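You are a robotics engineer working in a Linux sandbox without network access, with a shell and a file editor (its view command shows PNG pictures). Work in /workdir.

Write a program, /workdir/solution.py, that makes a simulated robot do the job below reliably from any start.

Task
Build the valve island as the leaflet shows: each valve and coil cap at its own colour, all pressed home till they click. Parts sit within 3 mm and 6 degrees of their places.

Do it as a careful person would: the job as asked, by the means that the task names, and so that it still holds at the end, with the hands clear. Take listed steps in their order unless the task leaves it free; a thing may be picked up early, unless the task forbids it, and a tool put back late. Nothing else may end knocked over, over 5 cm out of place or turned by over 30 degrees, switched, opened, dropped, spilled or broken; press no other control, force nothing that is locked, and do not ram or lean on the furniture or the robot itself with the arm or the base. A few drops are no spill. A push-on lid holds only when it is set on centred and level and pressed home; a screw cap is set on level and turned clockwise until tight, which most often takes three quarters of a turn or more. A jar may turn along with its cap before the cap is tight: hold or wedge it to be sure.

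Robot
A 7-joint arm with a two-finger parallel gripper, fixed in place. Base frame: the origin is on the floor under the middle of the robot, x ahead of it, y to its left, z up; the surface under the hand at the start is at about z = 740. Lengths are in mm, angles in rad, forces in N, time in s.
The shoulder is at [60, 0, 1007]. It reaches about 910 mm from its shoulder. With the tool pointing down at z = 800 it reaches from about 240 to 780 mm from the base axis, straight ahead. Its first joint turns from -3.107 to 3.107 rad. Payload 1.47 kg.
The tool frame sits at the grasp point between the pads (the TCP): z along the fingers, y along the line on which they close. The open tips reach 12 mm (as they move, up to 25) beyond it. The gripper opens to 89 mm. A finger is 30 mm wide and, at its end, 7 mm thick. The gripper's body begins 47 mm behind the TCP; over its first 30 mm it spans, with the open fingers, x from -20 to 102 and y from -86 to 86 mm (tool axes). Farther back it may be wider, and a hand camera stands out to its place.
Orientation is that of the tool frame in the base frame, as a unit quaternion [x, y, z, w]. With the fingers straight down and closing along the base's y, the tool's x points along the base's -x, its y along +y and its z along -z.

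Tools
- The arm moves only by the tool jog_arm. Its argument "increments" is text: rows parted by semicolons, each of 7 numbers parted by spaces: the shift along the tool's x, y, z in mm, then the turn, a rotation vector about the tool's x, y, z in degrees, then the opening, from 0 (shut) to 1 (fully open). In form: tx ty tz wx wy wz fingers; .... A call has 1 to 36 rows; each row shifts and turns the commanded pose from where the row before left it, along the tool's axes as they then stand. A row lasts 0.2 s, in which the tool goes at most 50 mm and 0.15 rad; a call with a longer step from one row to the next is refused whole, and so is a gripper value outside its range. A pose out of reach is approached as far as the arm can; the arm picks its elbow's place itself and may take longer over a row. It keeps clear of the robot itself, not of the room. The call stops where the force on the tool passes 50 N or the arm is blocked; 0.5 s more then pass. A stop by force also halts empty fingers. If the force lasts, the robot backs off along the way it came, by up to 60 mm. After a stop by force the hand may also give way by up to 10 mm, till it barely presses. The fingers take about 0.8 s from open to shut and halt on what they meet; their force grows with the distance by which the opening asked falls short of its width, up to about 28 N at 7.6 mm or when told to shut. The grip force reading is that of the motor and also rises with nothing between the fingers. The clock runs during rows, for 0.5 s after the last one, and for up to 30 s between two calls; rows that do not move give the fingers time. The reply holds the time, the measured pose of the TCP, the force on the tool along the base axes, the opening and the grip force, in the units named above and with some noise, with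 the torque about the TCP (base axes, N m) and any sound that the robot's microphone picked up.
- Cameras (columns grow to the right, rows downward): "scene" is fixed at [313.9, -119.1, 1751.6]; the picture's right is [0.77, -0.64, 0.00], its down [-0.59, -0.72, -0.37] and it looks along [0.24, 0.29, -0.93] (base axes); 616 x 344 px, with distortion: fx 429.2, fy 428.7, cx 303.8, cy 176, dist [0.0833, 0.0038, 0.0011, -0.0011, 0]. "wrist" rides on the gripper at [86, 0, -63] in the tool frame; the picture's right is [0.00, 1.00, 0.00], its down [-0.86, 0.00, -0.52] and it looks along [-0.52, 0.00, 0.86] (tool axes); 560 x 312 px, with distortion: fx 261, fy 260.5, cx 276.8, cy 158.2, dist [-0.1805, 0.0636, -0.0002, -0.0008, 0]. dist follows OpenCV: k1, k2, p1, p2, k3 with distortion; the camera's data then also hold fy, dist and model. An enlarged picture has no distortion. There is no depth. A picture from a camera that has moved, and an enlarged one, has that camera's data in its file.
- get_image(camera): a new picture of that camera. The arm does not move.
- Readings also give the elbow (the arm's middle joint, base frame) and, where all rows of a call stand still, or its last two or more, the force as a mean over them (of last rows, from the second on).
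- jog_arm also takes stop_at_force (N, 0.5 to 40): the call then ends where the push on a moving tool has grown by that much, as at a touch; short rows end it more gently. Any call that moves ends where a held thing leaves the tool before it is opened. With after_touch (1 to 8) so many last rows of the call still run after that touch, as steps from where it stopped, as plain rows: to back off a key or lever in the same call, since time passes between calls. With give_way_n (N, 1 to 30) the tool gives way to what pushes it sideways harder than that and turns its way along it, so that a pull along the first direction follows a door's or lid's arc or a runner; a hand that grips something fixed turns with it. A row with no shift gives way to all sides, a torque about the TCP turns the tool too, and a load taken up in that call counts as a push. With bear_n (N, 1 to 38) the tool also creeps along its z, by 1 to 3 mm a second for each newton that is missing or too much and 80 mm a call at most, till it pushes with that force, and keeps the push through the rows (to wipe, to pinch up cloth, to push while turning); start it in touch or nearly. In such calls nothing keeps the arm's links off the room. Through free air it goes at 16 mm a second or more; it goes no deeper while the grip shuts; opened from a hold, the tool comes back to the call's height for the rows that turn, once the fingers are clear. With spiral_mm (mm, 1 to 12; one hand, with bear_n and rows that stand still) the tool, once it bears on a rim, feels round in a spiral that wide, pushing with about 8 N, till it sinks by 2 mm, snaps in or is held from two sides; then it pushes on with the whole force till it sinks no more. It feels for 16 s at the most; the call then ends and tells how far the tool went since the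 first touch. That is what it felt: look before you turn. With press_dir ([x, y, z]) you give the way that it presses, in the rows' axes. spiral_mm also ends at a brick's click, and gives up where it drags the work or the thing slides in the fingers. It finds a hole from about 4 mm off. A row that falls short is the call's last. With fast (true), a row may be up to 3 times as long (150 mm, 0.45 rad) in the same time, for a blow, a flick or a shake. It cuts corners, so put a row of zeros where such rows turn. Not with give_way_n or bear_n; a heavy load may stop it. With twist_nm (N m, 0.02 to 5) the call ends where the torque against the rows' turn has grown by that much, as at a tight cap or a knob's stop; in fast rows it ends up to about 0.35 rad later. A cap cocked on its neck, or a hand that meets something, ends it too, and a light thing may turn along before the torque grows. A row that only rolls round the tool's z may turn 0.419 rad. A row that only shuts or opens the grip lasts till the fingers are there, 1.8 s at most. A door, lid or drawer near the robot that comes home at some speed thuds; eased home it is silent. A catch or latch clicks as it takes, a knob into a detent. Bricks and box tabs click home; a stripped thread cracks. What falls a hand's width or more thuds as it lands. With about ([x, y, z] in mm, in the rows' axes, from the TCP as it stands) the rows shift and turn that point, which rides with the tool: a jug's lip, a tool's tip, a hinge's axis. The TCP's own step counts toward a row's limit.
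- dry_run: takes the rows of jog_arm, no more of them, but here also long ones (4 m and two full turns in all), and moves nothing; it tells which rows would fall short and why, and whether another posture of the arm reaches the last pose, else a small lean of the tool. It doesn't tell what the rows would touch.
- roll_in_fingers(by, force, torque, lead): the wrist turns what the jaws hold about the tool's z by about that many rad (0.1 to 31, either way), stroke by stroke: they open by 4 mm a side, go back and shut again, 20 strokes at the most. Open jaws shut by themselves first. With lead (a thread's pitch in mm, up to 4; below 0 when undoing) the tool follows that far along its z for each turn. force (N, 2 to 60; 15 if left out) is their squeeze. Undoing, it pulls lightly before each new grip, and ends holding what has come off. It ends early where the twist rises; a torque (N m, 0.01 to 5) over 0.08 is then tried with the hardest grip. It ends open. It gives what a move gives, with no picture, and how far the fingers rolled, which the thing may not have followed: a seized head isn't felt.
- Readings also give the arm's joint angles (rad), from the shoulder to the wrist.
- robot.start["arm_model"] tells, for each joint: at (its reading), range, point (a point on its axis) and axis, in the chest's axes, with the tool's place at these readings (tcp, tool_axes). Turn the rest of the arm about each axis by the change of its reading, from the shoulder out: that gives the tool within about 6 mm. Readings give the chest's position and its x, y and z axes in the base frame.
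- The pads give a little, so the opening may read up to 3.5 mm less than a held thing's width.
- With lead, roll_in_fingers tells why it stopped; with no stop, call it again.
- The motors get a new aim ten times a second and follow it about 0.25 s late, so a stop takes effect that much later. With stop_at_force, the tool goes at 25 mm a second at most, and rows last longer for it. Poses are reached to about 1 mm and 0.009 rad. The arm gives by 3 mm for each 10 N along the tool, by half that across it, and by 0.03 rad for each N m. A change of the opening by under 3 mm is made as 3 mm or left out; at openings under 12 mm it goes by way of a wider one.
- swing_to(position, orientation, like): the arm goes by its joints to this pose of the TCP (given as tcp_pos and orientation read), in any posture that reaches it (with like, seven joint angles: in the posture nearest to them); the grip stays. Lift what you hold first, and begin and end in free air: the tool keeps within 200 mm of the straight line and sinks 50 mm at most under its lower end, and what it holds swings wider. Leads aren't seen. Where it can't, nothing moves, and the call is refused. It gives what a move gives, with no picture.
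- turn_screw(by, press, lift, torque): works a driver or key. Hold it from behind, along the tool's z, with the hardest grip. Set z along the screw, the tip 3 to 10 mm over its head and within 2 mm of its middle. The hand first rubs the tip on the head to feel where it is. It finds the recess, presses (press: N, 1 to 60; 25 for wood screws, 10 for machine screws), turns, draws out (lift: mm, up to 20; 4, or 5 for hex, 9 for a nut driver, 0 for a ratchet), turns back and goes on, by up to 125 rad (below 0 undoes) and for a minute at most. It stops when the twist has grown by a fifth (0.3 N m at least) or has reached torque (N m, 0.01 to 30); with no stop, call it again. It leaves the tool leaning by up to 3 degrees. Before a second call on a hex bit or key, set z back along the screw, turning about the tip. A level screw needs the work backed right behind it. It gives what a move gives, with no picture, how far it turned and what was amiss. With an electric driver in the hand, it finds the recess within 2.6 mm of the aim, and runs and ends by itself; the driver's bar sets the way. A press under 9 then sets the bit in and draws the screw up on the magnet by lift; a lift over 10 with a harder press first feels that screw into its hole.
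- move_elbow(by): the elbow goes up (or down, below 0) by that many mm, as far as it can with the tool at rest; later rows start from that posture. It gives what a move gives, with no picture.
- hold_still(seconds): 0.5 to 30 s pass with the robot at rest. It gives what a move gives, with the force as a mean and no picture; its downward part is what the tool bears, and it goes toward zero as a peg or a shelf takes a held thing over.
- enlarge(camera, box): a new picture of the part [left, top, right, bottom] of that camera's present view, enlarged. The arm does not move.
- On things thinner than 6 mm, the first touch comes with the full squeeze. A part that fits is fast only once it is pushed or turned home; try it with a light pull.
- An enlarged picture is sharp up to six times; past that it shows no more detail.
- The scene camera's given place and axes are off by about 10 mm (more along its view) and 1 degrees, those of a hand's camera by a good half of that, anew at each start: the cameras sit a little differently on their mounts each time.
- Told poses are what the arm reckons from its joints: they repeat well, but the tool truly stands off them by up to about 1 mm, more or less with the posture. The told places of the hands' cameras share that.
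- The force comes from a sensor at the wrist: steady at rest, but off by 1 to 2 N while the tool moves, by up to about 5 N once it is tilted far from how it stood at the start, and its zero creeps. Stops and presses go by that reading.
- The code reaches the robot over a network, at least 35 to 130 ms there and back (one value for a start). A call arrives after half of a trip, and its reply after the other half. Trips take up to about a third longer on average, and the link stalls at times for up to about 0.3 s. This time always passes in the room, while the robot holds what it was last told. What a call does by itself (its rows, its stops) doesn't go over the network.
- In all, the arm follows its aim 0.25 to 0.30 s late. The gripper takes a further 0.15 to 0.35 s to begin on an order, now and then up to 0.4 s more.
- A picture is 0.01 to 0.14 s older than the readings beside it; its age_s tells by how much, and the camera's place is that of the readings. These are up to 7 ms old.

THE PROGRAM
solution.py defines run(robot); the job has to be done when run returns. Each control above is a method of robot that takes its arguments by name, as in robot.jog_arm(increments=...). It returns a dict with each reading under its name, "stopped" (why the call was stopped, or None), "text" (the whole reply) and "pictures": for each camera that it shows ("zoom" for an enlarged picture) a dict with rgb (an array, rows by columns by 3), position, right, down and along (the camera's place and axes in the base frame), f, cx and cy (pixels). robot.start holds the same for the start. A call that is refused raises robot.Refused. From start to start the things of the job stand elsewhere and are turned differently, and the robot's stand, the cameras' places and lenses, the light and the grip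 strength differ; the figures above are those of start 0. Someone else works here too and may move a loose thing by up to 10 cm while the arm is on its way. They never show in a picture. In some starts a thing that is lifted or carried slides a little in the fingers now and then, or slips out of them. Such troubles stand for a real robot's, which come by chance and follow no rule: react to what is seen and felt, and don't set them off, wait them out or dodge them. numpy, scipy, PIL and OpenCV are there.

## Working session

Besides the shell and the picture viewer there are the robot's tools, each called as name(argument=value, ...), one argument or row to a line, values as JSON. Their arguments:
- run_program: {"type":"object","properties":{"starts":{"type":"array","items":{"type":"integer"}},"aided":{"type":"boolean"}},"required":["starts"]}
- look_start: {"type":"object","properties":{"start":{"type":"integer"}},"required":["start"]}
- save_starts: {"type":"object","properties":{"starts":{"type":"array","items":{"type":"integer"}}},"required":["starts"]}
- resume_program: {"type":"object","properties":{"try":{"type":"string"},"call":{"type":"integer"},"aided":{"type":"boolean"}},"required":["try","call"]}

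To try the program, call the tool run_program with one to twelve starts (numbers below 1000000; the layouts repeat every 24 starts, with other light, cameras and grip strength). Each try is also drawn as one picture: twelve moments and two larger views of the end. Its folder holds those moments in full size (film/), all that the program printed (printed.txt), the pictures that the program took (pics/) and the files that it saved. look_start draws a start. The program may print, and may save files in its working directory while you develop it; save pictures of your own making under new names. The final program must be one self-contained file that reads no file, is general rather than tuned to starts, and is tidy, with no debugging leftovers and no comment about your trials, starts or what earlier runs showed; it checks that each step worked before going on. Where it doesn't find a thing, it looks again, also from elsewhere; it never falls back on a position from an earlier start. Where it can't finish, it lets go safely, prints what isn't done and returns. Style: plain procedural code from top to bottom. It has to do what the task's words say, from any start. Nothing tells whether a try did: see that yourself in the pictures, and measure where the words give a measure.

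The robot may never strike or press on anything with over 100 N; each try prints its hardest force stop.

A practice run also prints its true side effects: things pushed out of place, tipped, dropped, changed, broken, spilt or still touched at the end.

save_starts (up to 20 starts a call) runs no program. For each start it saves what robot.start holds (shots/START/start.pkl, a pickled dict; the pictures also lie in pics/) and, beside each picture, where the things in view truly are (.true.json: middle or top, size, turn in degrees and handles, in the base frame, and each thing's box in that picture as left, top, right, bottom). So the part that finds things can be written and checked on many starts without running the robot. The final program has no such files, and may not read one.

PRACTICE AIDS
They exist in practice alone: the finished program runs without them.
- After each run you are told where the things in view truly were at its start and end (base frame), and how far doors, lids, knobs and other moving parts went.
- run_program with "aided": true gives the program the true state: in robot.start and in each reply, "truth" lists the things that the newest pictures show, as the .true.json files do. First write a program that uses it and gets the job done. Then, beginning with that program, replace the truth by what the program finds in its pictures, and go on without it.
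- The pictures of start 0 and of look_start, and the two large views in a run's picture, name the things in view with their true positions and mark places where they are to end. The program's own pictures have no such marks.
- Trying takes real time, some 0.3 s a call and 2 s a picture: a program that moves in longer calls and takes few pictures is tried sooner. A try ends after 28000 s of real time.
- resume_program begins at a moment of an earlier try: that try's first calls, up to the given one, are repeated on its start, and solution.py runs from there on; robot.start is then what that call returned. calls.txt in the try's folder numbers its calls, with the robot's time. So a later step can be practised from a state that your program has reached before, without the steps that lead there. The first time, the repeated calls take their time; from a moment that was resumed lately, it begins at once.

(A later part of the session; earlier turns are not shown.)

```bash
cd /workdir && cat src/45_camera.py src/48_paint.py src/50_fit.py
```

```text
# ---------------------------------------------------------------- the wrist camera

def told_pose(picture):
    axes = np.array([picture["right"], picture["down"], picture["along"]]).T
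    return pose(Rotation.from_matrix(axes).as_matrix(), picture["position"])


def project(view, points):
    seen = carry(inverse(view.pose), points)
    return seen[..., :2] / np.maximum(seen[..., 2:], 1e-3) * view.f + view.centre


def on_level(view, pixels, level):
    """Where the rays through these pixels meet a height."""
    rays = np.c_[(pixels - view.centre) / view.f, np.ones(len(pixels))] @ view.pose[:3, :3].T
    return view.pose[:3, 3] + rays * ((level - view.pose[2, 3]) / rays[:, 2:])


def sample(image, pixels, outside=0):
    """The image at these pixels (rows of columns of x, y), interpolated."""
    return cv2.remap(image, np.asarray(pixels, np.float32), None, cv2.INTER_LINEAR, borderValue=(outside,) * 4)


def photograph(job, box):
    """An enlarged picture, free of distortion, of a part of the wrist camera's view."""
    picture = listen(job, job.robot.enlarge(camera="wrist", box=[int(round(b)) for b in box]))["pictures"]["zoom"]
    told = told_pose(picture)
    return Bag(rgb=picture["rgb"], f=picture["f"], centre=np.array([picture["cx"], picture["cy"]]), told=told,
               pose=told @ job.lens.error, tool=job.tool, gap=job.gap)


def photograph_of(job, point, radius):
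    lens = job.lens
    seen = carry(inverse(job.tool @ lens.mount @ lens.error), point)
    centre = cv2.projectPoints(seen[None], np.zeros(3), np.zeros(3), lens.matrix, lens.distortion)[0].ravel()
    half = lens.size * np.clip(radius / seen[2] * lens.matrix[0, 0] / lens.size[1], 1 / 12, 1 / 2)
    centre = np.clip(centre, half, lens.size - half)
    return photograph(job, [*(centre - half), *(centre + half)])


def poses_to_look(job, eye, point, downs):
    """Tool poses that put the camera at eye, aimed at point, with the picture's down toward these headings."""
    along = point - eye
    camera = pose(frame_along(along, np.cross(heading(downs), along)), eye)
    return camera @ inverse(job.lens.mount @ job.lens.error)


def look_from(job, eye, point, downs):
    """Brings the camera to eye, in the first of the turns that can be reached."""
    goals = poses_to_look(job, eye, point, np.array(downs, float))
    joints, costs = postures(job, job.room, goals)
    clear = intrusion(job.room, goals, outline_points(job), SWING) < 0
    for k in np.flatnonzero(clear & np.isfinite(costs))[:2]:
        with suppress(Stuck):
            travel(job, goals[k], joints[k])
            return True
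    return False


# ---------------------------------------------------------------- finding the manifold

def dark_spots(view, size):
    """The middles of round dark spots up to this many pixels across."""
    grey = cv2.GaussianBlur(cv2.cvtColor(view.rgb, cv2.COLOR_RGB2GRAY).astype(np.float32), (0, 0), 0.7)
    around = cv2.morphologyEx(grey, cv2.MORPH_CLOSE, cv2.getStructuringElement(cv2.MORPH_ELLIPSE, (size | 1,) * 2))
    _, labels, boxes, centres = cv2.connectedComponentsWithStats((grey < 0.6 * around).astype(np.uint8))
    spots = []
    for k, (left, top, width, height, area) in list(enumerate(boxes))[1:]:
        if area >= 5 and min(left, top, grey.shape[1] - left - width, grey.shape[0] - top - height) > 0:
            pixels = np.argwhere(labels[top:top + height, left:left + width] == k)
            spread = np.linalg.eigvalsh(np.cov(pixels.T, bias=True) + np.eye(2) / 12)
            if spread[0] > 0.25 * spread[1] and area > 0.93 * 4 * np.pi * np.sqrt(spread.prod()):
                spots.append(centres[k])
    return np.reshape(spots, (-1, 2))


def match_holes(view):
    """The manifold's pose if its pattern of holes shows in the view, else None."""
    level = NOMINAL_TABLE + MANIFOLD_HEIGHT
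    spots = dark_spots(view, int(16 * view.f / (view.pose[2, 3] - level)))
    seen, pattern = on_level(view, spots, level) @ [1, 1j, 0], HOLES @ [1, 1j, 0]
    best, found = 8.5, None
    for a, b in np.argwhere(np.abs(np.abs(seen[:, None] - seen) / 88 - 1) < 0.1):
        scale = (seen[b] - seen[a]) / 88
        for origin in seen[a] - pattern[:4] * scale:
            misses = np.abs((origin + pattern * scale)[:, None] - seen).min(1)
            score = np.maximum(0, 1 - (misses / 5) ** 2).sum()
            if score > best:
                best, found = score, pose(turn(Z, np.degrees(np.angle(scale))), (origin.real, origin.imag, level))
    return found


def find_manifold(job):
    """Looks round the table from high up and close to the robot."""
    for reach, bearing in grid((570, 660, 440), (0, -35, -65, 30, 60, -95)):
        eye, point = heading(bearing) * 520 + Z * (NOMINAL_TABLE + 390), heading(bearing) * reach + Z * NOMINAL_TABLE
        goals = poses_to_look(job, eye, point, np.array([bearing + 180]))
        joints, costs = postures(job, None, goals)
        with suppress(Stuck):
            if np.isinf(costs[0]):
                continue
            swing(job, joints[0], goals[0])
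            job.manifold = match_holes(photograph(job, job.lens.size[[0, 1, 0, 1]] * [0.12, 0, 0.88, 0.76]))
            if job.manifold is not None:
                return
    raise Stuck("the manifold is nowhere in sight")


def calibrate(job, views, height):
    """Fits the camera's true place on the hand and the manifold's pose to the holes in these views."""
    def unpack(x):
        rise = x[8] if height is None else height - job.manifold[2, 3]
        return nudged(job.lens.error, x[:6]), nudged(job.manifold, np.r_[x[6:8], rise, 0, 0, x[9]])

    def misses(x):
        error, manifold = unpack(x)
        out = [x[:3] / 30, x[3:6] / 0.05, x[8:9] / 50]
        for view, holes, pixels in pairs:
            view.pose = view.told @ error
            size = np.linalg.norm(view.pose[:3, 3] - manifold[:3, 3]) / view.f
            out.append((project(view, carry(manifold, holes)) - pixels).ravel() * size)
        return np.concatenate(out)

    spots = [dark_spots(v, int(18 * v.f / np.linalg.norm(v.pose[:3, 3] - job.manifold[:3, 3]))) for v in views]
    x = np.zeros(10)
    for leeway in (35, 3):
        pairs, (error, manifold) = [], unpack(x)
        for view, pixels in zip(views, spots):
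            view.pose = view.told @ error
            apart = on_level(view, pixels, manifold[2, 3]) - carry(manifold, HOLES)[:, None]
            shifts = apart[np.linalg.norm(apart, axis=2) < leeway]
            if len(shifts):
                gaps = np.linalg.norm(apart - shifts[:, None, None], axis=3)
                gaps = gaps[np.argmin(np.minimum(gaps.min(2), 10).sum(1))]
                near = gaps.min(1) < min(8, leeway)
                if near.sum() >= 6:
                    pairs.append((view, HOLES[near], pixels[gaps.argmin(1)[near]]))
        if len(pairs) < 5:
            raise Stuck("the manifold's holes show in too few pictures")
        x = least_squares(misses, x, loss="soft_l1", f_scale=0.3, x_scale="jac").x
    DEBUG('cal', x.round(4).tolist(), [len(p[1]) for p in pairs], misses(x)[6:].std().round(3))
    job.lens.error, job.manifold = unpack(x)


def feel_height(job):
    """The height at which the shut fingertips meet the manifold's top, or None."""
    set_gap(job, 0)
    goals = job.manifold @ pose(frame_along(-Z, heading(np.array([90, 45, 135]))), Z * (tip_reach(0) + 90))
    joints, costs = postures(job, job.room, goals)
    travel(job, goals[costs.argmin()], joints[costs.argmin()])
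    above = job.aim
    touched = glide(job, shifted(above, -80 * Z), guard=5) and not glide(job, shifted(above, -98 * Z), guard=2, row=1.5)
    height = job.tool[2, 3] - tip_reach(0)
    DEBUG('touch', touched, height, job.manifold[2, 3], job.reply['contact_force'])
    glide(job, above)
    return height if touched and abs(height - job.manifold[2, 3]) < 4 else None


def stations_over(job, shift):
    """Takes the camera high over the work place, to one station after the other."""
    front = bearing_of(-job.manifold[:3, 1])
    back_row, front_row = [(x, 40, 0) for x in (260, 110, -60, -220)], [(x, -140, -100) for x in (-220, -60, 110, 260)]
    for x, y, ahead in back_row + front_row:
        eye = carry(job.manifold, np.array([x, y, 370]) + shift)
        if look_from(job, eye, eye + job.manifold[:3, :3] @ [0, ahead, -400], front + np.array([0, 25, -25, 50, -50])):
            yield


def quarters(job):
    corners = grid((0, 0.46), (0, 0.46))
    return [photograph(job, np.r_[corner, corner + 0.54] * job.lens.size[[0, 1, 0, 1]]) for corner in corners]


def first_look(job):
    """Pictures of the whole work place, from the free space over the manifold; they also calibrate the camera."""
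    x, y = np.indices(MAP_SIZE) + MAP_CORNER[:, None, None]
    unknown = np.select([x < -355, (x > 420) | (y > 165)], [SKY, 260], 45)
    job.room = make_room(job, unknown.astype(np.float32))
    front = bearing_of(-job.manifold[:3, 1])
    middle, close_ups, tiles = job.manifold[:3, 3], [], []
    for eye, down in (((0, 50, 230), 0), ((-120, -10, 210), 80), ((0, -150, 250), 0), ((120, -10, 210), -80)):
        if look_from(job, carry(job.manifold, eye), middle, front + down + np.array([0, 25, -25])):
            close_ups.append(photograph_of(job, middle, 90))
    for _ in stations_over(job, 0):
        close_ups.append(photograph_of(job, middle, 100))
        tiles += quarters(job)
    calibrate(job, close_ups, None)
    calibrate(job, close_ups, feel_height(job))
    for view in tiles:
        view.pose = view.told @ job.lens.error
    return tiles


def begin(robot):
    """The job's state at the start."""
    job = Bag(robot=robot, arm=read_arm(robot.start), pressed=None, held=None, in_hand=None, parts=[], failures=[],
              opening=1.0, random=np.random.default_rng(0))
    note(job, robot.start)
    job.aim = job.tool
    picture = robot.start["pictures"]["wrist"]
    matrix = np.array([[picture["f"], 0, picture["cx"]], [0, picture["fy"], picture["cy"]], [0, 0, 1]])
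    job.lens = Bag(matrix=matrix, distortion=np.array(picture["dist"], float), error=np.eye(4),
                   size=np.array(picture["rgb"].shape[1::-1], float), mount=inverse(job.tool) @ told_pose(picture))
    return job


# ---------------------------------------------------------------- colours, and what a picture should show

# Each material shows in three tones, from shaded to lit. A tone is red, green and blue (on a scale where the
# table is TABLE_COLOUR), then the spread of its lightness and of its tint, in bins.
TABLE_COLOUR, BOARD_COLOUR = (80, 100, 93), (70, 67, 73)
TONES = {
    "table": ((52, 64, 58, 2.3, 1.5), (74, 93, 85, 1.2, 0.8), (80, 100, 93, 1.0, 0.6)),
    "board": ((34, 32, 32, 2.7, 2.7), (54, 51, 54, 1.5, 1.0), (70, 67, 73, 1.0, 0.7)),
    "alloy": ((59, 58, 53, 2.0, 5.0), (132, 125, 119, 1.6, 1.0), (232, 235, 251, 1.8, 1.6)),
    "white": ((55, 52, 49, 2.4, 1.8), (107, 104, 102, 1.7, 0.7), (185, 182, 182, 1.0, 0.7)),
    "label": ((53, 54, 49, 2.4, 1.8), (64, 63, 52, 2.1, 6.0), (90, 89, 88, 2.6, 1.2)),
    "steel": ((87, 86, 74, 2.0, 6.0), (144, 142, 136, 1.3, 1.0), (148, 150, 156, 3.5, 1.3)),
    "brass": ((60, 54, 32, 1.8, 4.1), (110, 93, 58, 1.6, 1.1), (160, 150, 122, 2.2, 2.5)),
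    "bronze": ((58, 47, 28, 2.1, 2.3), (87, 67, 42, 1.5, 1.0), (112, 84, 52, 1.0, 0.6)),
    "black": ((13, 13, 11, 2.1, 3.4), (38, 39, 37, 1.2, 1.9), (61, 61, 63, 1.5, 0.9)),
    "hole": ((3, 2, 2, 1.1, 2.4), (7, 8, 6, 1.8, 2.8), (16, 16, 15, 3.9, 2.0)),
    "navy": ((22, 28, 54, 2.4, 1.7), (46, 47, 64, 2.4, 4.2), (40, 48, 90, 1.8, 1.5)),
    "green": ((22, 52, 28, 2.2, 1.1), (62, 105, 74, 3.0, 1.6), (44, 98, 59, 1.2, 0.8)),
    "blue": ((19, 29, 52, 2.2, 2.3), (40, 65, 125, 1.3, 0.7), (61, 83, 142, 1.7, 1.3)),
    "red": ((70, 22, 18, 2.1, 2.5), (137, 42, 36, 1.2, 0.9), (141, 61, 60, 1.6, 1.7)),
    "yellow": ((72, 62, 21, 2.0, 1.9), (158, 134, 40, 1.3, 0.6), (183, 159, 72, 1.6, 1.3)),
    "hand": ((23, 24, 22, 1.7, 1.7), (32, 33, 32, 1.3, 1.3), (75, 84, 80, 2.4, 2.8))}
MATERIALS = list(TONES)
FOREIGN = len(MATERIALS)
BINS = (24, 40, 40)


def tint(colours):
    """Red and blue against green; it hardly changes with the shade."""
    log = np.log(np.asarray(colours, np.float32) + 8)
    return log[..., ::2] - log[..., 1:2]


def colour_coordinates(colours):
    tints = np.arcsinh(tint(colours) / 0.15) * 6.3 + 20
    return np.log(np.mean(colours, axis=-1) / 8 + 1) * 6.6, tints[..., 0], tints[..., 1]


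@cache
def likelihoods():
    """The log of the chance of each bin of colours, for each material and then for foreign things of any colour."""
    bins, tables = grid(*map(range, BINS)) + 0.5, np.zeros((len(TONES), np.prod(BINS)))
    for table, tones in zip(tables, TONES.values()):
        for *colour, light, hue in tones:
            bell = np.exp(-0.5 * (((bins - colour_coordinates(colour)) / [light, hue, hue]) ** 2).sum(1))
            table += bell / bell.sum() / len(tones)
    tables = np.r_[tables, 0.3 * tables.max(0, keepdims=True)]
    return np.log(tables + 0.03 * (tables.mean(0) + 1 / len(bins))).astype(np.float32)


def develop(job, view):
    """Evens out a picture's colour cast and exposure, by the table and the boards in it, and finds its edges."""
    colours = cv2.GaussianBlur(view.rgb.astype(np.float32), (0, 0), 0.7) * job.balance.astype(np.float32)
    few, ratios = colours[::4, ::4].reshape(-1, 3), [np.ones(50)]
    for colour in (TABLE_COLOUR, BOARD_COLOUR):
        ratios.append(colour[1] / few[np.linalg.norm(tint(few) - tint(colour), axis=1) < 0.04, 1])
    colours *= np.median(np.concatenate(ratios))
    smooth = cv2.GaussianBlur(colours / 100, (0, 0), 0.7)
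    gx, gy = cv2.Sobel(smooth, -1, 1, 0, scale=1 / 8), cv2.Sobel(smooth, -1, 0, 1, scale=1 / 8)
    view.edges = np.dstack([(gx * gx - gy * gy).mean(2), (2 * gx * gy).mean(2)])
    view.bins = np.ravel_multi_index([v.astype(int) for v in colour_coordinates(colours)], BINS, "clip").astype(np.int32)
    return view


def window_of(view, points):
    pixels = project(view, points)
    (left, top), (right, bottom) = np.clip([pixels.min(0), pixels.max(0) + 2], 0, view.bins.shape[::-1]).astype(int)
    return np.s_[top:bottom, left:right]


def paint(view, solids, placed, nearness, materials):
    """Draws solids into two layers over a view: one holds 1 / depth, the other the material's index."""
    to_own = inverse(placed) @ view.pose
    for body in solids:
        rows, columns = window = window_of(view, carry(placed, body.corners))
        heights = body.planes[:, :3] @ to_own[:3, 3] + body.planes[:, 3]
        if nearness[window].size and heights.max() > 0:
            a, b, c = (-body.planes[:, :3] @ to_own[:3, :3] / heights[:, None]).T[..., None, None].astype(np.float32)
            x, y = (((np.r_[span] - centre) / view.f).astype(np.float32) for span, centre in zip((columns, rows), view.centre))
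            crossings = a * x + (b * y[:, None] + c)
            enter, leave = crossings[heights > 0].min(0), crossings[heights < 0].max(0, initial=0)
            hit = (enter > leave) & (enter > nearness[window])
            nearness[window][hit], materials[window][hit] = enter[hit], MATERIALS.index(body.material)


def imagine(job, view, things):
    """Notes with a view how near the known things and the fingers are, and how well they explain its colours."""
    lens = np.array([[view.f, 0, view.centre[0]], [0, view.f, view.centre[1]], [0, 0, 1]])
    table = inverse(view.pose) @ job.manifold @ pose(place=(*MAP_CORNER, -MANIFOLD_HEIGHT))
    own = cv2.warpPerspective(np.uint8(~job.foreign), lens @ table[:3, [1, 0, 3]], view.bins.shape[::-1])
    view.materials = np.where(own, MATERIALS.index("table"), FOREIGN).astype(np.uint8)
    view.nearness = np.zeros(view.bins.shape, np.float32)
    view.nearness[[0, -1]] = view.nearness[:, [0, -1]] = 1
    gap = round(view.gap)
    add_to(view, [(hand_shape(gap, gap).fingers, view.tool), *job.fixtures, *things])


def add_to(view, things):
    for solids, placed in things:
        paint(view, solids, placed, view.nearness, view.materials)
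    view.explained = likelihoods()[view.materials, view.bins]


def gain(view, material, where):
    """How much better than the imagined scene a material explains some pixels (indices into the flat picture)."""
    table = likelihoods()
    return np.clip(table.take(material * table.shape[1] + view.bins.take(where)) - view.explained.take(where), -2, 3)


# ---------------------------------------------------------------- fitting a shape to the edges in pictures

def seen_edges(form, placed, view):
    """The edge points of a shape that the camera can see."""
    edges, eye = form.edges, carry(inverse(placed), view.pose[:3, 3])
    facing = np.einsum("nk,nsk->ns", eye - edges.at, edges.sides) > 0
    sharp = (edges.sides[:, 0] * edges.sides[:, 1]).sum(1) < 0.9
    k = np.flatnonzero((facing[:, 0] != facing[:, 1]) | (facing.all(1) & sharp))
    k = k[~hidden(form.solids, edges.at[k], eye)]
    return k[in_sight(view, carry(placed, edges.at[k]))]


def in_sight(view, points):
    """Which of the points lie in the picture, and not behind what is known to be there."""
    depth = carry(inverse(view.pose), points)[:, 2]
    return sample(view.nearness, project(view, points)[None], outside=1)[0] * (depth - 2) < 1 if len(depth) else depth > 0


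def edge_matches(form, placed, view, k, reach):
    """For edge points: how far off (in pixels) the picture's edge lies, its weight, and how the pose moves it."""
    to_camera, at = inverse(view.pose) @ placed, form.edges.at[k]
    pixels = project(view, carry(placed, at))
    tangent = project(view, carry(placed, at + form.edges.along[k])) - pixels
    normal = unit(tangent[:, ::-1] * [1, -1])
    steps = np.arange(-reach, reach + 1)
    field = sample(view.edges, pixels[:, None] + steps[:, None] * normal[:, None])
    nx, ny = normal[:, :1], normal[:, 1:]
    strength = np.sqrt(np.maximum(0, field[..., 0] * (nx * nx - ny * ny) + field[..., 1] * 2 * nx * ny))
    peak = (strength[:, 1:-1] >= strength[:, :-2]) & (strength[:, 1:-1] > strength[:, 2:])
    merit = peak * (strength / (strength + 0.03) * np.exp(-2 * (steps / reach) ** 2))[:, 1:-1]
    best = merit.argmax(1) + 1
    before, top, after = (strength[np.arange(len(k)), best + d] for d in (-1, 0, 1))
    offset = steps[best] + np.clip(0.5 * (after - before) / np.maximum(2 * top - before - after, 1e-6), -0.5, 0.5)
    seen = carry(to_camera, at)
    rate = np.c_[normal * view.f, -((pixels - view.centre) * normal).sum(1)] / seen[:, 2:] @ to_camera[:3, :3]
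    length = np.linalg.norm(tangent, axis=1) * form.edges.length[k]
    return Bag(offset=offset, merit=merit.max(1), length=length, normal=normal, rates=np.c_[rate, np.cross(at, rate)])


def fit_edges(form, placed, views, reaches, stiffness=np.diag([1e-3] * 3 + [1] * 3)):
    """Moves a shape till its edges lie on those in the pictures, looking so many mm wide in each round."""
    start, seen = placed, None
    for count, reach in enumerate(reaches):
        seen = seen if count % 3 else [seen_edges(form, placed, view) for view in views]
        matrix = stiffness.astype(float)
        pull = matrix @ step_between(placed, start)
        for view, k in zip(views, seen):
            if len(k):
                scale = np.linalg.norm(view.pose[:3, 3] - placed[:3, 3]) / view.f
                pixels = max(3, int(reach / scale))
                m = edge_matches(form, placed, view, k, pixels)
                weights = m.merit * m.length * scale ** 3 / (1 + (3 * m.offset / pixels) ** 2)
                matrix += m.rates.T @ (m.rates * weights[:, None])
                pull += m.rates.T @ (weights * m.offset)
        placed = nudged(placed, np.linalg.solve(matrix, pull))
    return placed
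```

```bash
cd /workdir && cat src/55_table.py src/60_search.py
```

```text
# ---------------------------------------------------------------- the table, the boards and all that is foreign

def floor_plans(job, views, materials, height, cell):
    """For each view, a map of where it shows these materials at this height over the table (nan: not in sight)."""
    cells = grid(*(np.arange(0, size, cell) for size in MAP_SIZE), [height - MANIFOLD_HEIGHT]) + [*MAP_CORNER, 0]
    points = carry(job.manifold, cells)
    wanted = np.isin(likelihoods()[:FOREIGN].argmax(0), [MATERIALS.index(material) for material in materials])
    for view in views:
        layer = np.where(view.materials == MATERIALS.index("hand"), np.nan, wanted.take(view.bins)).astype(np.float32)
        yield sample(layer, project(view, points).reshape(*-(-MAP_SIZE // cell), 2), outside=np.nan)


def mean_of(plans):
    plans = np.array(list(plans))
    return (np.nansum(plans, axis=0) / np.maximum(np.isfinite(plans).sum(0), 1)).astype(np.float32)


def colour_balance(job, views):
    """The gains that give the table in front of the manifold its usual colour."""
    points = carry(job.manifold, grid(range(-120, 121, 10), range(-200, -60, 10), [-MANIFOLD_HEIGHT]))
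    colours = np.concatenate([sample(view.rgb, project(view, points)[None])[0] for view in views]).astype(float)
    colours = colours[colours.min(1) > 45]
    return np.array(TABLE_COLOUR) / (np.median(colours / colours[:, 1:2], axis=0) * np.median(colours[:, 1]))


def find_boards(job, views):
    """The boards' solids and poses: dark plates with table around them and white rails or pins on them."""
    cell, found = 3, []
    table, plate, white = (mean_of(floor_plans(job, views, materials, height, cell))
                           for materials, height in ((["table"], 0), (["board"], 9), (["white", "steel", "alloy"], 18)))

    def matched(layer, bodies, angle):
        marks = [footprint(carry(pose(turn(Z, angle)), body) / cell + 55, (111, 111)) for body in bodies]
        return cv2.filter2D(layer, -1, np.mean([mark / mark.sum() for mark in marks], axis=0).astype(np.float32))

    boards, angles = board_solids(), np.arange(0, 360, 3)
    beside = [grid((side * 79, side * 100), (-122, 122), [0]) for side in (-1, 1)]
    scores = np.zeros((len(boards), len(angles), *table.shape), np.float32)
    for k, angle in enumerate(angles):
        scores[:, k] = [matched(white, [body.corners for body in solids[1:]], angle) for solids in boards]
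        scores[:, k] += matched(0.5 * (plate - table), [boards[0][0].corners], angle) + matched(table, beside, angle)
    while scores.max() > 1.1:
        board, k, *place = np.unravel_index(scores.argmax(), scores.shape)
        rough = job.manifold @ pose(turn(Z, angles[k]), (*np.array(place) * cell + MAP_CORNER, -MANIFOLD_HEIGHT))
        level = np.diag([1, 1, 1e7, 1e11, 1e11, 1])
        found.append((boards[board], fit_edges(shape(boards[board], 4), rough, views, (6, 5, 4, 3, 3, 2), level)))
        scores[board] = scores[..., np.linalg.norm(np.indices(table.shape).T - place, axis=2).T * cell < 140] = 0
    return found


def foreign_ground(job, views):
    """The map's cells under large things that are not of this kit, such as a wall or the leaflet.

    A cell that no picture shows counts like the nearest one that does.
    """
    seen, bare = np.zeros((2, *MAP_SIZE), bool)
    for plan in floor_plans(job, views, ["table"], 0, 1):
        seen, bare = seen | np.isfinite(plan), bare | (plan > 0.9)
    unseen = ndimage.maximum_filter(~seen, 15)
    nearest = ndimage.distance_transform_edt(unseen, return_distances=False, return_indices=True)
    covered = ndimage.binary_fill_holes(ndimage.median_filter(~bare, 5))[tuple(nearest)]
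    own = ndimage.maximum_filter(height_map(job, job.fixtures) > -MANIFOLD_HEIGHT, 9)
    return ndimage.grey_opening(ndimage.grey_closing(covered & ~own, 9), 65)


def foreign_heights(foreign):
    """The room to leave over foreign things, from the table up.

    A leaflet at the back leans away on its stand, a wall runs all along the table, and other kit lies on boards.
    """
    y = np.arange(MAP_SIZE[1])
    from_front = y - np.maximum.accumulate(np.where(foreign, -SKY, y), axis=1)
    pieces = ndimage.label(foreign)[0]
    boards = np.minimum(150, 15 + 3.5 * ndimage.distance_transform_edt(foreign))
    return foreign * np.where(np.isin(pieces, pieces[:, -1]), 10 + 2 * from_front, boards)


def note_heights(job):
    heights = height_map(job, job.fixtures)
    job.ground = as_room(job, [ndimage.grey_opening(heights, 25)])
    foreign = foreign_heights(ndimage.maximum_filter(job.foreign, 5)) - MANIFOLD_HEIGHT
    job.standing = np.maximum(heights, foreign.astype(np.float32))


def map_table(job, views):
    """Finds the boards and what is foreign, and notes their heights."""
    job.fixtures, job.foreign = [(manifold_solids(), job.manifold)], np.zeros(MAP_SIZE, bool)
    for view in views:
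        imagine(job, view, [])
    job.fixtures += find_boards(job, views)
    job.foreign = foreign_ground(job, views)
    note_heights(job)


# ---------------------------------------------------------------- finding the parts

DIRECTIONS = unit(np.random.default_rng(0).normal(size=(300, 3)))
CUBE_TURNS = Rotation.create_group("O").as_matrix()
ROUND = 12


def make_kind(name, solids, core, lookalikes, closing_axes, rests, twins=1, lead=9, latches=True, rocks=False):
    """A kind of part.

    Its core is the solid that catches the eye; turned by a lookalike, it looks much the same. It can be turned
    into so many twins without a change, and it enters its seat at the height of its lead. A rest is the direction
    that points down when it lies on the table, the risk that it topples, and directions from which it falls so.
    """
    form = shape(solids, 1.0)
    rough = shape(solids, form.radius / 13)
    faces, middle = rough.faces, (solids[core].corners.min(0) + solids[core].corners.max(0)) / 2
    shown = [faces.area * np.maximum(0, faces.normal @ d) * ~hidden(solids, faces.at, 1e4 * d) for d in DIRECTIONS]
    kind = Bag(name=name, solids=solids, form=form, rough=rough, shown=np.array(shown, np.float32), middle=middle,
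               core=solids[core], hull=form.corners[ConvexHull(form.corners).vertices],
               materials=np.array([MATERIALS.index(body.material) for body in solids])[faces.solid],
               lookalikes=pose(lookalikes, middle - lookalikes @ middle), rests=rests, lead=lead,
               latches=latches, rocks=rocks,
               twins=pose(turn(Z, np.arange(twins) * 360 / twins)), round=twins == ROUND)
    kind.grips = make_grips(kind, closing_axes)
    return kind


def make_kinds():
    def tipped(degrees, toward):
        return toward * np.sin(np.radians(degrees)) - Z * np.cos(np.radians(degrees))

    every_way = [X, -X, Y, -Y, Z, -Z]
    rolls = np.concatenate([turn(X, flip) @ turn(Z, np.arange(0, 60, 15)) for flip in (0, 180)])
    tumbles = np.concatenate([turn(X, np.arange(0, 360, 90)), turn(Y, np.array([90, 270]))])
    coil_rests = [(down, 0, []) for down in (-Z, X, -X, -Y)]
    valve_rests = [(-Z, 3, [])] + [(down, 0, []) for down in every_way[:4]]
    cap_rests = [(-Z, 0, [tipped(30, Y)]), (Y, 0.5, [tipped(105, Y)])]
    elbow_rests = [(-Z, 10, []), (Y, 0.5, [tipped(115, Y), heading(77), heading(103)]),
                   *((tipped(93, side), 0, [tipped(120, side)]) for side in (X, -X))]
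    silencer_rests = [(-Z, 6, []), (tipped(94, Y), 0, [tipped(94, heading(105))])]
    kinds = [make_kind("coil", coil_solids(), 0, CUBE_TURNS, every_way, coil_rests, lead=35, latches=False),
             make_kind("elbow", elbow_solids(), 2, CUBE_TURNS, every_way, elbow_rests, rocks=True),
             make_kind("silencer", silencer_solids(), 2, rolls, [*heading(np.arange(0, 60, 10)), Z, -Z],
                       silencer_rests, twins=6)]
    for colour in STATIONS:
        kinds += [make_kind(f"{colour} valve", valve_solids(colour), 0, CUBE_TURNS, every_way, valve_rests),
                  make_kind(f"{colour} cap", cap_solids(colour), 0, tumbles, [X, Z, -Z], cap_rests, twins=ROUND)]
    return {kind.name: kind for kind in kinds}


def pixel_indices(view, x, y, z):
    """Indices into the flat picture for points in the camera's frame, and which of the points are in sight."""
    height, width = view.bins.shape
    scale = np.float32(view.f) / np.maximum(z, 1)
    u = np.clip(x * scale + np.float32(view.centre[0] + 0.5), 0, width - 1).astype(np.int32)
    v = np.clip(y * scale + np.float32(view.centre[1] + 0.5), 0, height - 1).astype(np.int32)
    where = v * width + u
    return where, view.nearness.take(where) * (np.maximum(z, 4) - 2) < 1


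def rough_scores(kind, poses, views):
    """How well the colours of a part in each of many poses explain the views."""
    points = np.c_[kind.rough.faces.at, np.ones(len(kind.materials))].T.astype(np.float32)
    total = np.zeros(len(poses))
    for view in views:
        to_camera = inverse(view.pose) @ poses
        shown = kind.shown[((inverse(to_camera)[:, :3, 3] - kind.middle) @ DIRECTIONS.T).argmax(1)]
        where, visible = pixel_indices(view, *np.swapaxes(to_camera[:, :3], 0, 1).astype(np.float32) @ points)
        total += (shown * visible * gain(view, kind.materials, where)).sum(1)
    return total


def raised(job, kind, poses):
    """Poses lifted out of the table and the plates on it, where they sink in."""
    without_pegs = np.maximum(kind.hull, [-np.inf, -np.inf, 0])
    return shifted(poses, np.maximum(0, intrusion(job.ground, poses, without_pegs, 0) - 1)[:, None] * Z)


def climb(job, kind, poses, views, steps):
    """Improves poses by random trials of a falling size (in mm), and thins them out. The best comes first."""
    for step, keep in steps:
        shifts, twists = job.random.normal(size=(2, len(poses) * 24, 3)) * step * job.random.random((2, len(poses) * 24, 1))
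        turns = Rotation.from_rotvec(twists / kind.form.radius * 1.5).as_matrix()
        moves = pose(turns, kind.middle - turns @ kind.middle + shifts).reshape(len(poses), -1, 4, 4)
        moves[:, 0] = np.eye(4)
        trials = raised(job, kind, (poses[:, None] @ moves).reshape(-1, 4, 4)).reshape(moves.shape)
        scores = rough_scores(kind, trials.reshape(-1, 4, 4), views).reshape(len(poses), -1)
        order = np.argsort(-scores.max(1))[:keep]
        poses = trials[order, scores.argmax(1)[order]]
    return poses


def judge(kind, placed, views):
    """How well a pose explains the views: a score to rank poses by, and the shares of colours and edges that fit."""
    area = fitting = colour_score = length = matched = 0.0
    for view in views:
        scale = np.linalg.norm(view.pose[:3, 3] - carry(placed, kind.middle)) / view.f
        nearness, materials = view.nearness / np.float32(1.004), np.full(view.bins.shape, -1, np.int8)
        paint(view, kind.solids, placed, nearness, materials)
        where = np.flatnonzero(materials >= 0)
        gains = gain(view, materials.take(where).astype(int), where) * scale ** 2
        area, fitting, colour_score = area + len(where) * scale ** 2, fitting + (gains > 0).sum() * scale ** 2, colour_score + gains.sum()
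        k = seen_edges(kind.form, placed, view)
        if len(k):
            m = edge_matches(kind.form, placed, view, k, max(3, int(1.5 / scale)))
            length, matched = length + m.length.sum() * scale, matched + m.length @ m.merit * scale
    return Bag(pose=placed, score=colour_score + 8 * (matched - 0.35 * length), area=area,
               colours=fitting / max(area, 1), edges=matched / max(length, 1))


def settle(job, kind, placed, views):
    """The best fit among a pose and those that look like it."""
    rivals = climb(job, kind, placed @ kind.lookalikes, views, [(3, 24), (3, 16), (2, 12), (2, 8), (1, 8), (1, 6)])
    fitted = np.array([fit_edges(kind.form, p, views, (3, 2.5, 2, 1.5, 1.2, 1)) for p in [placed, *rivals]])
    fits = [judge(kind, p, views) for p in raised(job, kind, fitted)]
    return max(fits, key=lambda fit: fit.score)


def fit_at(job, kind, point, views):
    """The best fit of a part whose core lies near a point."""
    turns = Rotation.random(2000, job.random).as_matrix()
    poses = raised(job, kind, pose(turns, point - turns @ kind.middle))
    poses = poses[np.argsort(-rough_scores(kind, poses, views))[:40]]
    best = climb(job, kind, poses, views, [(6, 40), (6, 30), (5, 20), (4, 14), (4, 10), (3, 6), (3, 4), (2, 3), (2, 2), (1, 1)])
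    return settle(job, kind, best[0], views)


def likely_places(kind, views, points, count):
    """Those of the points where most of the views show a patch of the colour of a part's core."""
    size = np.sort(np.ptp(kind.core.corners, axis=0))[1]
    total, seen = np.zeros((2, len(points)))
    for view in views:
        everywhere = np.arange(view.bins.size).reshape(view.bins.shape)
        patches = np.maximum(gain(view, MATERIALS.index(kind.core.material), everywhere), -0.5)
        width = int(0.7 * size * view.f / np.linalg.norm(view.pose[:3, 3] - points, axis=1).min()) | 1
        patches = cv2.blur(cv2.blur(patches, (width,) * 2), (width,) * 2)
        where, visible = pixel_indices(view, *carry(inverse(view.pose), points).T)
        total, seen = total + visible * patches.take(where), seen + visible
    merit, places = total / (seen + 1), []
    least = max(0.1, 0.4 * merit.max())
    while len(places) < count and merit.max() > least:
        places.append(points[merit.argmax()])
        merit[np.linalg.norm((points - places[-1])[:, :2], axis=1) < 25] = 0
    return places


def best_views(views, point, count=5):
    """Views that show a point well, each from another place."""
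    chosen = []
    for view in sorted(views, key=lambda v: np.abs(project(v, point) / v.bins.shape[::-1] - 0.5).max()):
        apart = all(np.linalg.norm(view.pose[:3, 3] - other.pose[:3, 3]) > 10 for other in chosen)
        if apart and in_sight(view, point[None])[0]:
            chosen.append(view)
    return sorted(chosen, key=lambda v: np.linalg.norm(v.pose[:3, 3] - point) / v.f)[:count]


def convincing(fit):
    return bool(fit.area > 150 and fit.colours > 0.55 and fit.edges > 0.3)


def search_points(job):
    """Points over all the free table, where the middle of a loose part may be."""
    cells = grid(*(range(0, size, 4) for size in MAP_SIZE)).astype(int)
    cells = cells[~job.foreign[tuple(cells.T)] & (np.abs(cells[:, 0] + MAP_CORNER[0]) < 470)]
    ground = job.ground.layers[0][tuple(cells.T)]
    return np.concatenate([carry(job.manifold, np.c_[cells + MAP_CORNER, ground + rise]) for rise in (8, 16, 26)])


def find_missing(job, views, points):
    """Looks in the views for each part whose place is not known."""
    for view in views:
        imagine(job, view, placed_parts(job))
    for part in sorted(job.parts, key=lambda part: -part.kind.form.radius):
        if part.pose is None and part is not job.held:
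            fits = []
            for place in likely_places(part.kind, views, points, 3):
                chosen = best_views(views, place)
                if chosen:
                    fit = fit_at(job, part.kind, place, chosen)
                    fits += [(fit.score / (len(chosen) + 0.5), fit)] * convincing(fit)
            if fits:
                part.pose = max(fits, key=lambda entry: entry[0])[1].pose
                for view in views:
                    add_to(view, [(part.kind.solids, part.pose)])
```

```bash
cd /workdir && cat src/70_plan.py src/90_main.py
```

```text
# ---------------------------------------------------------------- ways to grip a part

def make_grips(kind, closing_axes):
    """Tool poses in a part's frame at which both pads lie well on it, with the cost of an unsure hold."""
    step, found = kind.form.radius / 9, []
    for axis in closing_axes:
        plane = frame_along(axis, X if axis[2] else Z)
        cells = grid(range(-70, 71), range(-70, 71), [0]) @ plane.T
        enter, leave = np.swapaxes([ray_span(body, cells, axis) for body in kind.solids if not body.springy], 0, 1)
        low, high = np.where(enter < leave, enter, np.inf).min(0), np.where(enter < leave, leave, -np.inf).max(0)
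        cells, low, high = cells[low < high], low[low < high], high[low < high]
        for angle in range(0, 360 // len(kind.twins) if axis[2] else 360, 15):
            forward = turn(axis, angle) @ plane[:, 0]
            rotation = frame_along(forward, np.cross(axis, forward))
            x, _, z = (cells @ rotation).T
            sides = np.arange(-20, 21) * step + kind.middle @ rotation[:, 0]
            tips = np.arange(z.min() + 3, min(z.min() + 62, z.max() + 6), step)
            side, tip = grid(sides[(sides > x.min() - 12) & (sides < x.max() + 12)], tips).T
            inset = np.minimum(15 - np.abs(x - side[:, None]), tip[:, None] - z)
            top, bottom = np.where(inset > -1.5, high, -99).max(1), np.where(inset > -1.5, low, 99).min(1)
            sag = np.maximum(top[:, None] - high, low - bottom[:, None])
            under = (sag < 1.5) & (inset > 0.5) & (tip[:, None] - z < 36)
            patch = under & (sag < 0.6)
            k = np.flatnonzero((patch.sum(1) >= 10) & (under.sum(1) >= 25) & (top - bottom > 11) & (top - bottom < 60))
            shares, width = patch[k] / patch[k].sum(1, keepdims=True), (top - bottom)[k]
            centre, bite = shares @ cells, (under * inset)[k].sum(1) / under[k].sum(1)
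            spread = np.sqrt(shares @ (cells ** 2).sum(1) - (centre ** 2).sum(1))
            lever = np.linalg.norm(np.cross(centre - kind.middle, axis), axis=1)
            hold = 4 / spread + (kind.form.radius * lever / spread) ** 2 / 7000 + 0.6 * np.maximum(0, 4.5 - bite)
            press = 0.3 * np.linalg.norm(centre[:, :2], axis=1) / spread
            places = np.c_[side[k], (top + bottom)[k] / 2, tip[k] - tip_reach(width)] @ rotation.T
            found.append((pose(rotation, places), width, np.full(len(k), len(found)), hold, press))
    tool, width, family, hold_cost, press_cost = map(np.concatenate, zip(*found))
    return Bag(tool=tool, width=width, family=family, hold_cost=hold_cost, press_cost=press_cost)


def openings_for(kind, placed, tools, widths):
    """How far the fingers have to be open to pass a part on their way straight down to these tool poses."""
    points = np.concatenate([kind.form.corners[::2], kind.rough.faces.at[::2]])
    points = (carry(placed, points) - np.array([0, 5, 11, 19, 30])[:, None, None] * Z).reshape(-1, 3)
    needed = np.zeros(len(tools))
    for batch, (x, y, z) in in_batches(inverse(tools), points):
        between = (np.abs(x) < 16.5) & (z < tip_reach(widths[batch])[:, None] + 1.5)
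        needed[batch] = 2 * (np.abs(y) * between).max(1)
    return np.maximum(widths, needed) + 7


def crowding(room, tools, shut, opened):
    """The cost of bringing the hand this close to the things around it (inf: it would touch them)."""
    hand, costs = hand_shape(shut, opened), np.full(len(tools), np.inf)
    k = np.flatnonzero(intrusion(room, tools, hand.points[::9], hand.levels[::9]) < 0)
    k = k[intrusion(room, tools[k], hand.points, hand.levels) < 0]
    costs[k] = 0.15 * np.clip(intrusion(room, tools[k], hand.points[hand.levels == TIGHT], ROOMY), 0, 8)
    return costs


def failure_costs(job, tools):
    """The cost of tool poses for being like those at which something went wrong."""
    return sum(2 * np.exp(-(((tools - failed)[:, :3] * [3, 3, 3, 0.06]) ** 2).sum((1, 2))) for failed in job.failures)


def grip_options(job, room, kind, placed, askew=np.eye(3)):
    """For each grip on a part at a pose: its cost (inf: impossible), the part's best twin pose and the opening.

    With askew, the grips are laid out as if the part stood turned by so much.
    """
    grips, middle = kind.grips, carry(placed, kind.middle)
    twins = pose(askew, middle - askew @ middle) @ placed @ kind.twins
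    tools = (twins[:, None] @ grips.tool).reshape(-1, 4, 4)
    widths, families = np.tile(grips.width, len(twins)), (grips.family + 1000 * np.arange(len(twins))[:, None]).ravel()
    lean, roll = np.degrees(np.arccos(-tools[:, 2, 2].clip(-1, 1))), np.degrees(np.arcsin(np.abs(tools[:, 2, 1]).clip(0, 1)))
    costs, openings = np.full(len(tools), np.inf), np.zeros(len(tools))
    k = np.flatnonzero((lean < 64) & (roll < 45))
    k = k[intrusion(room, tools[k], grid((-14, 14), (0,), (20,)), BARE) < 30]
    openings[k] = np.ceil(openings_for(kind, placed, tools[k], widths[k]) / 2) * 2
    k = k[openings[k] < FULL_GAP]
    gaps = np.c_[widths[k] // 3 * 3, openings[k]]
    for gap in np.unique(gaps, axis=0):
        same = k[(gaps == gap).all(1)]
        costs[same] = crowding(room, tools[same], *gap) + (lean[same] / 55) ** 2 + (roll[same] / 25) ** 2
    costs += failure_costs(job, tools)
    k = np.argsort(costs)[:np.isfinite(costs).sum()]
    _, first, family = np.unique(families[k], return_index=True, return_inverse=True)
    if len(k):
        low_and_high = np.concatenate([tools[k[first]], shifted(tools[k[first]], 90 * Z)])
        costs[k] += postures(job, room, low_and_high)[1].reshape(2, -1).max(0)[family]
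    costs = costs.reshape(len(twins), -1)
    best = costs.argmin(0)
    return Bag(cost=costs.min(0), pose=twins[best], opening=openings.reshape(costs.shape)[best, np.arange(len(best))])


# ---------------------------------------------------------------- planning the way to the seat

def free_spot(job, room):
    """A pose on the table in front of the manifold, far from all things."""
    free = ndimage.distance_transform_edt(room.layers[BARE][::4, ::4] < 1 - MANIFOLD_HEIGHT) * 4
    x, y = np.indices(free.shape) * 4 + MAP_CORNER[:, None, None]
    merit = np.where(y > -230, np.minimum(free, 110) - 0.1 * np.hypot(x, y + 170), -np.inf)
    return job.manifold @ pose(place=(x.flat[merit.argmax()], y.flat[merit.argmax()], -MANIFOLD_HEIGHT))


def lying_on(spot, kind, down, drop):
    """A part's pose over a spot, with a direction of its own pointing down."""
    rotation = frame_along(-down, np.eye(3)[np.abs(down).argmin()]).T
    return spot @ pose(rotation, -rotation @ kind.middle * [1, 1, 0] + Z * (drop + (kind.hull @ unit(down)).max()))


def stopovers(job, room, part):
    """The ways to set a part down on the table, with the options for letting go and for taking it up again."""
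    kind, stops = part.kind, []
    for spot in free_spot(job, room) @ pose(turn(Z, np.arange(0, 360, 90))):
        for down, risk, releases in kind.rests:
            lying = lying_on(spot, kind, down, 0)
            take = grip_options(job, room, kind, lying)
            risk += 3 * sum(np.abs(earlier - lying)[:3, :3].max() < 0.1 for earlier in part.stops)
            stops.append(Bag(put=take, take=take, risk=risk, lying=lying))
            for tilted in releases:
                put = grip_options(job, room, kind, lying_on(spot, kind, tilted, 2.5))
                stops.append(Bag(put=put, take=take, risk=risk + 0.7, lying=lying))
    return stops


def cheapest(job, kind, take, ways):
    """The best transfer that the arm can carry out. A way is a cost for each grip, with the options for letting go."""
    grips, totals = kind.grips, take.cost + np.array([costs for costs, _ in ways])
    for _ in range(20):
        way, k = np.unravel_index(totals.argmin(), totals.shape)
        if np.isinf(totals[way, k]):
            break
        grip, put = grips.tool[k], ways[way][1]
        points = outline(take.opening[k], kind, inverse(grip))
        if all(way_out(job, end.pose[k] @ grip, points) for end in (take, put) if end):
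            return Bag(cost=totals[way, k], start=take.pose[k], opening=take.opening[k], grip=grip,
                       width=grips.width[k], target=put and put.pose[k], way=way)
        totals[way, grips.family == grips.family[k]] = np.inf
    return None


def plan_lift(job, part):
    """The best grip just to get hold of a part, if need be askew to its faces: it turns as the fingers shut."""
    kind, room = part.kind, room_of(job, placed_parts(job, without=part))
    for degrees in ([0], [10] * 6, [20] * 6):
        turns = turn(np.array([X, -X, Y, -Y, Z, -Z])[:len(degrees)], np.array(degrees))
        moves = [cheapest(job, kind, grip_options(job, room, kind, part.pose, askew), [(kind.grips.hold_cost, None)])
                 for askew in turns]
        if any(moves):
            return min(filter(None, moves), key=lambda move: move.cost)
    return None


def levelling(part):
    """A part that rocks lies a little askew on its side. It is gripped as if it were turned level by so much."""
    across = part.pose[:3, 1]
    slope = np.degrees(np.arcsin(across[2].clip(-1, 1)))
    return turn(np.cross(Z, across), slope) if part.kind.rocks and abs(slope) < 11 else np.eye(3)


def plan_move(job, part, to_seat=True):
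    """The next transfer on a part's cheapest way to its seat: straight there, or to the table for another grip.

    A stopover that the part has had before counts as risky, so that it is not set down the same way for ever.
    """
    kind, grips = part.kind, part.kind.grips
    room = room_of(job, placed_parts(job, without=part))
    take, seat = grip_options(job, room, kind, part.pose, levelling(part)), grip_options(job, room, kind, part.seat)
    finish = seat.cost + grips.press_cost + grips.hold_cost
    ways = [(finish if to_seat else finish + np.inf, seat)]
    if np.isfinite(take.cost.min()) and (take.cost + ways[0][0]).min() > finish.min() + 4.5:
        stops, onward = stopovers(job, room, part), finish
        for _ in range(4):
            via = [stop.put.cost + grips.hold_cost + 2 + stop.risk + (stop.take.cost + onward).min() for stop in stops]
            onward = np.min([finish, *via], axis=0)
        ways += [(costs, stop.put) for costs, stop in zip(via, stops)]
    move = cheapest(job, kind, take, ways)
    if move and kind.rocks:
        move.start, move.grip = part.pose, inverse(part.pose) @ move.start @ move.grip
    if move and move.way:
        part.stops.append(stops[move.way - 1].lying)
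    return move or plan_lift(job, part)


# ---------------------------------------------------------------- the job

def list_parts(job):
    """The parts with their seats, in the leaflet's order, each with the part that it sits on."""
    kinds = make_kinds()

    def part(name, place, base=None):
        return Bag(kind=kinds[name], seat=job.manifold @ pose(place=place), base=base, pose=None, home=False,
                   clicked=False, corrections=0, stops=[])

    valves = [part(f"{colour} valve", (x, 0, 0)) for colour, x in STATIONS.items()]
    coils = [part("coil", (x, 10, 28), valve) for x, valve in zip(STATIONS.values(), valves)]
    caps = [part(f"{colour} cap", (x, 10, 55), coil) for (colour, x), coil in zip(STATIONS.items(), coils)]
    fittings = [part("silencer", (108, 17, 0)), part("silencer", (108, -17, 0)), part("elbow", (-112, 0, 0))]
    return valves + coils + caps + fittings


def transfer(job, part, move):
    """Takes a part to where the move leads; but one that was pressed and is fast without a click stays."""
    DEBUG('move', job, part, move)
    grip(job, part, move)
    if part.corrections == 3 and withstands_pull(job):
        part.clicked = True
        return let_go(job)
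    part.clicked, part.corrections = False, 0
    rise(job)
    if move.target is None:
        set_aside(job)
    elif move.way == 0:
        insert(job, move.target)
    else:
        set_down(job, move.target)


def recover(job):
    """Gets the hand empty and into free air, and notes the poses that failed."""
    for way_down in (set_aside, set_aside, put_back, lower_and_leave):
        job.failures += [] if job.attempt is None else [job.attempt]
        job.attempt = None
        if job.held:
            set_gap(job, 0)
            if job.gap < 6:
                job.held.pose, job.held = job.taken_from, None
        with suppress(Stuck):
            rise(job)
        if job.held is None:
            break
        with suppress(Stuck):
            way_down(job)
    refresh(job)


def locate(job, part):
    """Measures a part where it was last seen; if it isn't there, looks over the whole work place again."""
    if part.pose is not None:
        inspect(job, part)
    if part.pose is None:
        survey_again(job)
        if part.pose is not None:
            inspect(job, part)
    if part.pose is None:
        raise Stuck("it is nowhere to be seen")


def park(job, part):
    """Moves a part to a free spot of the table."""
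    locate(job, part)
    move = plan_move(job, part, to_seat=False)
    if move is None:
        raise Stuck("the fingers cannot get at it")
    transfer(job, part, move)


def make_way(job, part):
    """Parks the loose part that lies nearest to one that the fingers cannot get at."""
    def distance(other):
        return np.linalg.norm(other.pose[:3, 3] - part.pose[:3, 3])

    others = [other for other in job.parts if other is not part and other.pose is not None and not other.home]
    if not others or min(map(distance, others)) > 100:
        raise Stuck("the fingers cannot get at it")
    park(job, min(others, key=distance))


def advance(job, part):
    """One step that brings a part nearer to being home."""
    locate(job, part)
    kind, off = part.kind, misfit(part)
    DEBUG('misfit', off.aside, off.above, off.tilt, off.turn, part.clicked)
    upright = part.clicked or (off.tilt < 10 and abs(off.turn) < 31)
    entered = upright and off.aside < 4 and off.above < (kind.lead - 1 if kind.latches else 2.5)
    loose = kind.latches and not part.clicked
    leaning = kind.latches and off.tilt > 2 and any(other.base is part for other in job.parts)
    if not entered or (loose and part.corrections == 3):
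        if any(other.base is part and other.home for other in job.parts):
            raise Stuck("it does not look right under its cap")
        move = plan_move(job, part)
        return transfer(job, part, move) if move else make_way(job, part)
    part.corrections += 1
    if abs(off.turn) > 3.5 and not part.clicked and part.corrections <= 2:
        turn_in_seat(job, part)
    elif loose or (leaning and part.corrections <= 2):
        press_home(job, part)
    else:
        part.home = True


def attempt(job, step, part):
    """Carries out a step, and tells whether it worked."""
    job.attempt = None
    DEBUG('state', job)
    try:
        step(job, part)
    except Stuck as trouble:
        print(f"{part.kind.name}: {trouble}")
        recover(job)
        return False
    return True


def bring_home(job, part):
    troubles = 0
    for _ in range(14):
        if part.home or troubles == 5 or (part.base and not part.base.home):
            break
        troubles += not attempt(job, advance, part)


def clear_manifold(job):
    """Parks those parts beforehand that the growing island would shut in."""
    island = room_of(job, [(part.kind.solids, part.seat) for part in job.parts])
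    table = room_of(job, [])
    for part in job.parts[1:]:
        if part.pose is not None and (np.abs(carry(inverse(job.manifold), part.pose[:3, 3])[:2]) < (230, 140)).all():
            now, later = ((grip_options(job, room, part.kind, part.pose).cost + part.kind.grips.hold_cost).min()
                          for room in (table, island))
            DEBUG('shut in', part.kind.name, now, later)
            if later > min(now + 1.5, 5):
                attempt(job, park, part)


def assemble(job):
    for part in job.parts * 2:
        bring_home(job, part)
    for part in job.parts:
        if part.home and not part.kind.latches:
            part.home, part.corrections = False, 0
            bring_home(job, part)


def set_up(job):
    find_manifold(job)
    views = first_look(job)
    job.balance = colour_balance(job, views)
    map_table(job, [develop(job, view) for view in views])
    job.parts = list_parts(job)
    survey(job, views)


def run(robot):
    job = begin(robot)
    try:
        set_up(job)
    except Stuck as trouble:
        return print(f"Nothing is done: {trouble}")
    clear_manifold(job)
    assemble(job)
    left = [part.kind.name for part in job.parts if not part.home]
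    print(f"Not done: {', '.join(left)}" if left else "The valve island is built.")
```

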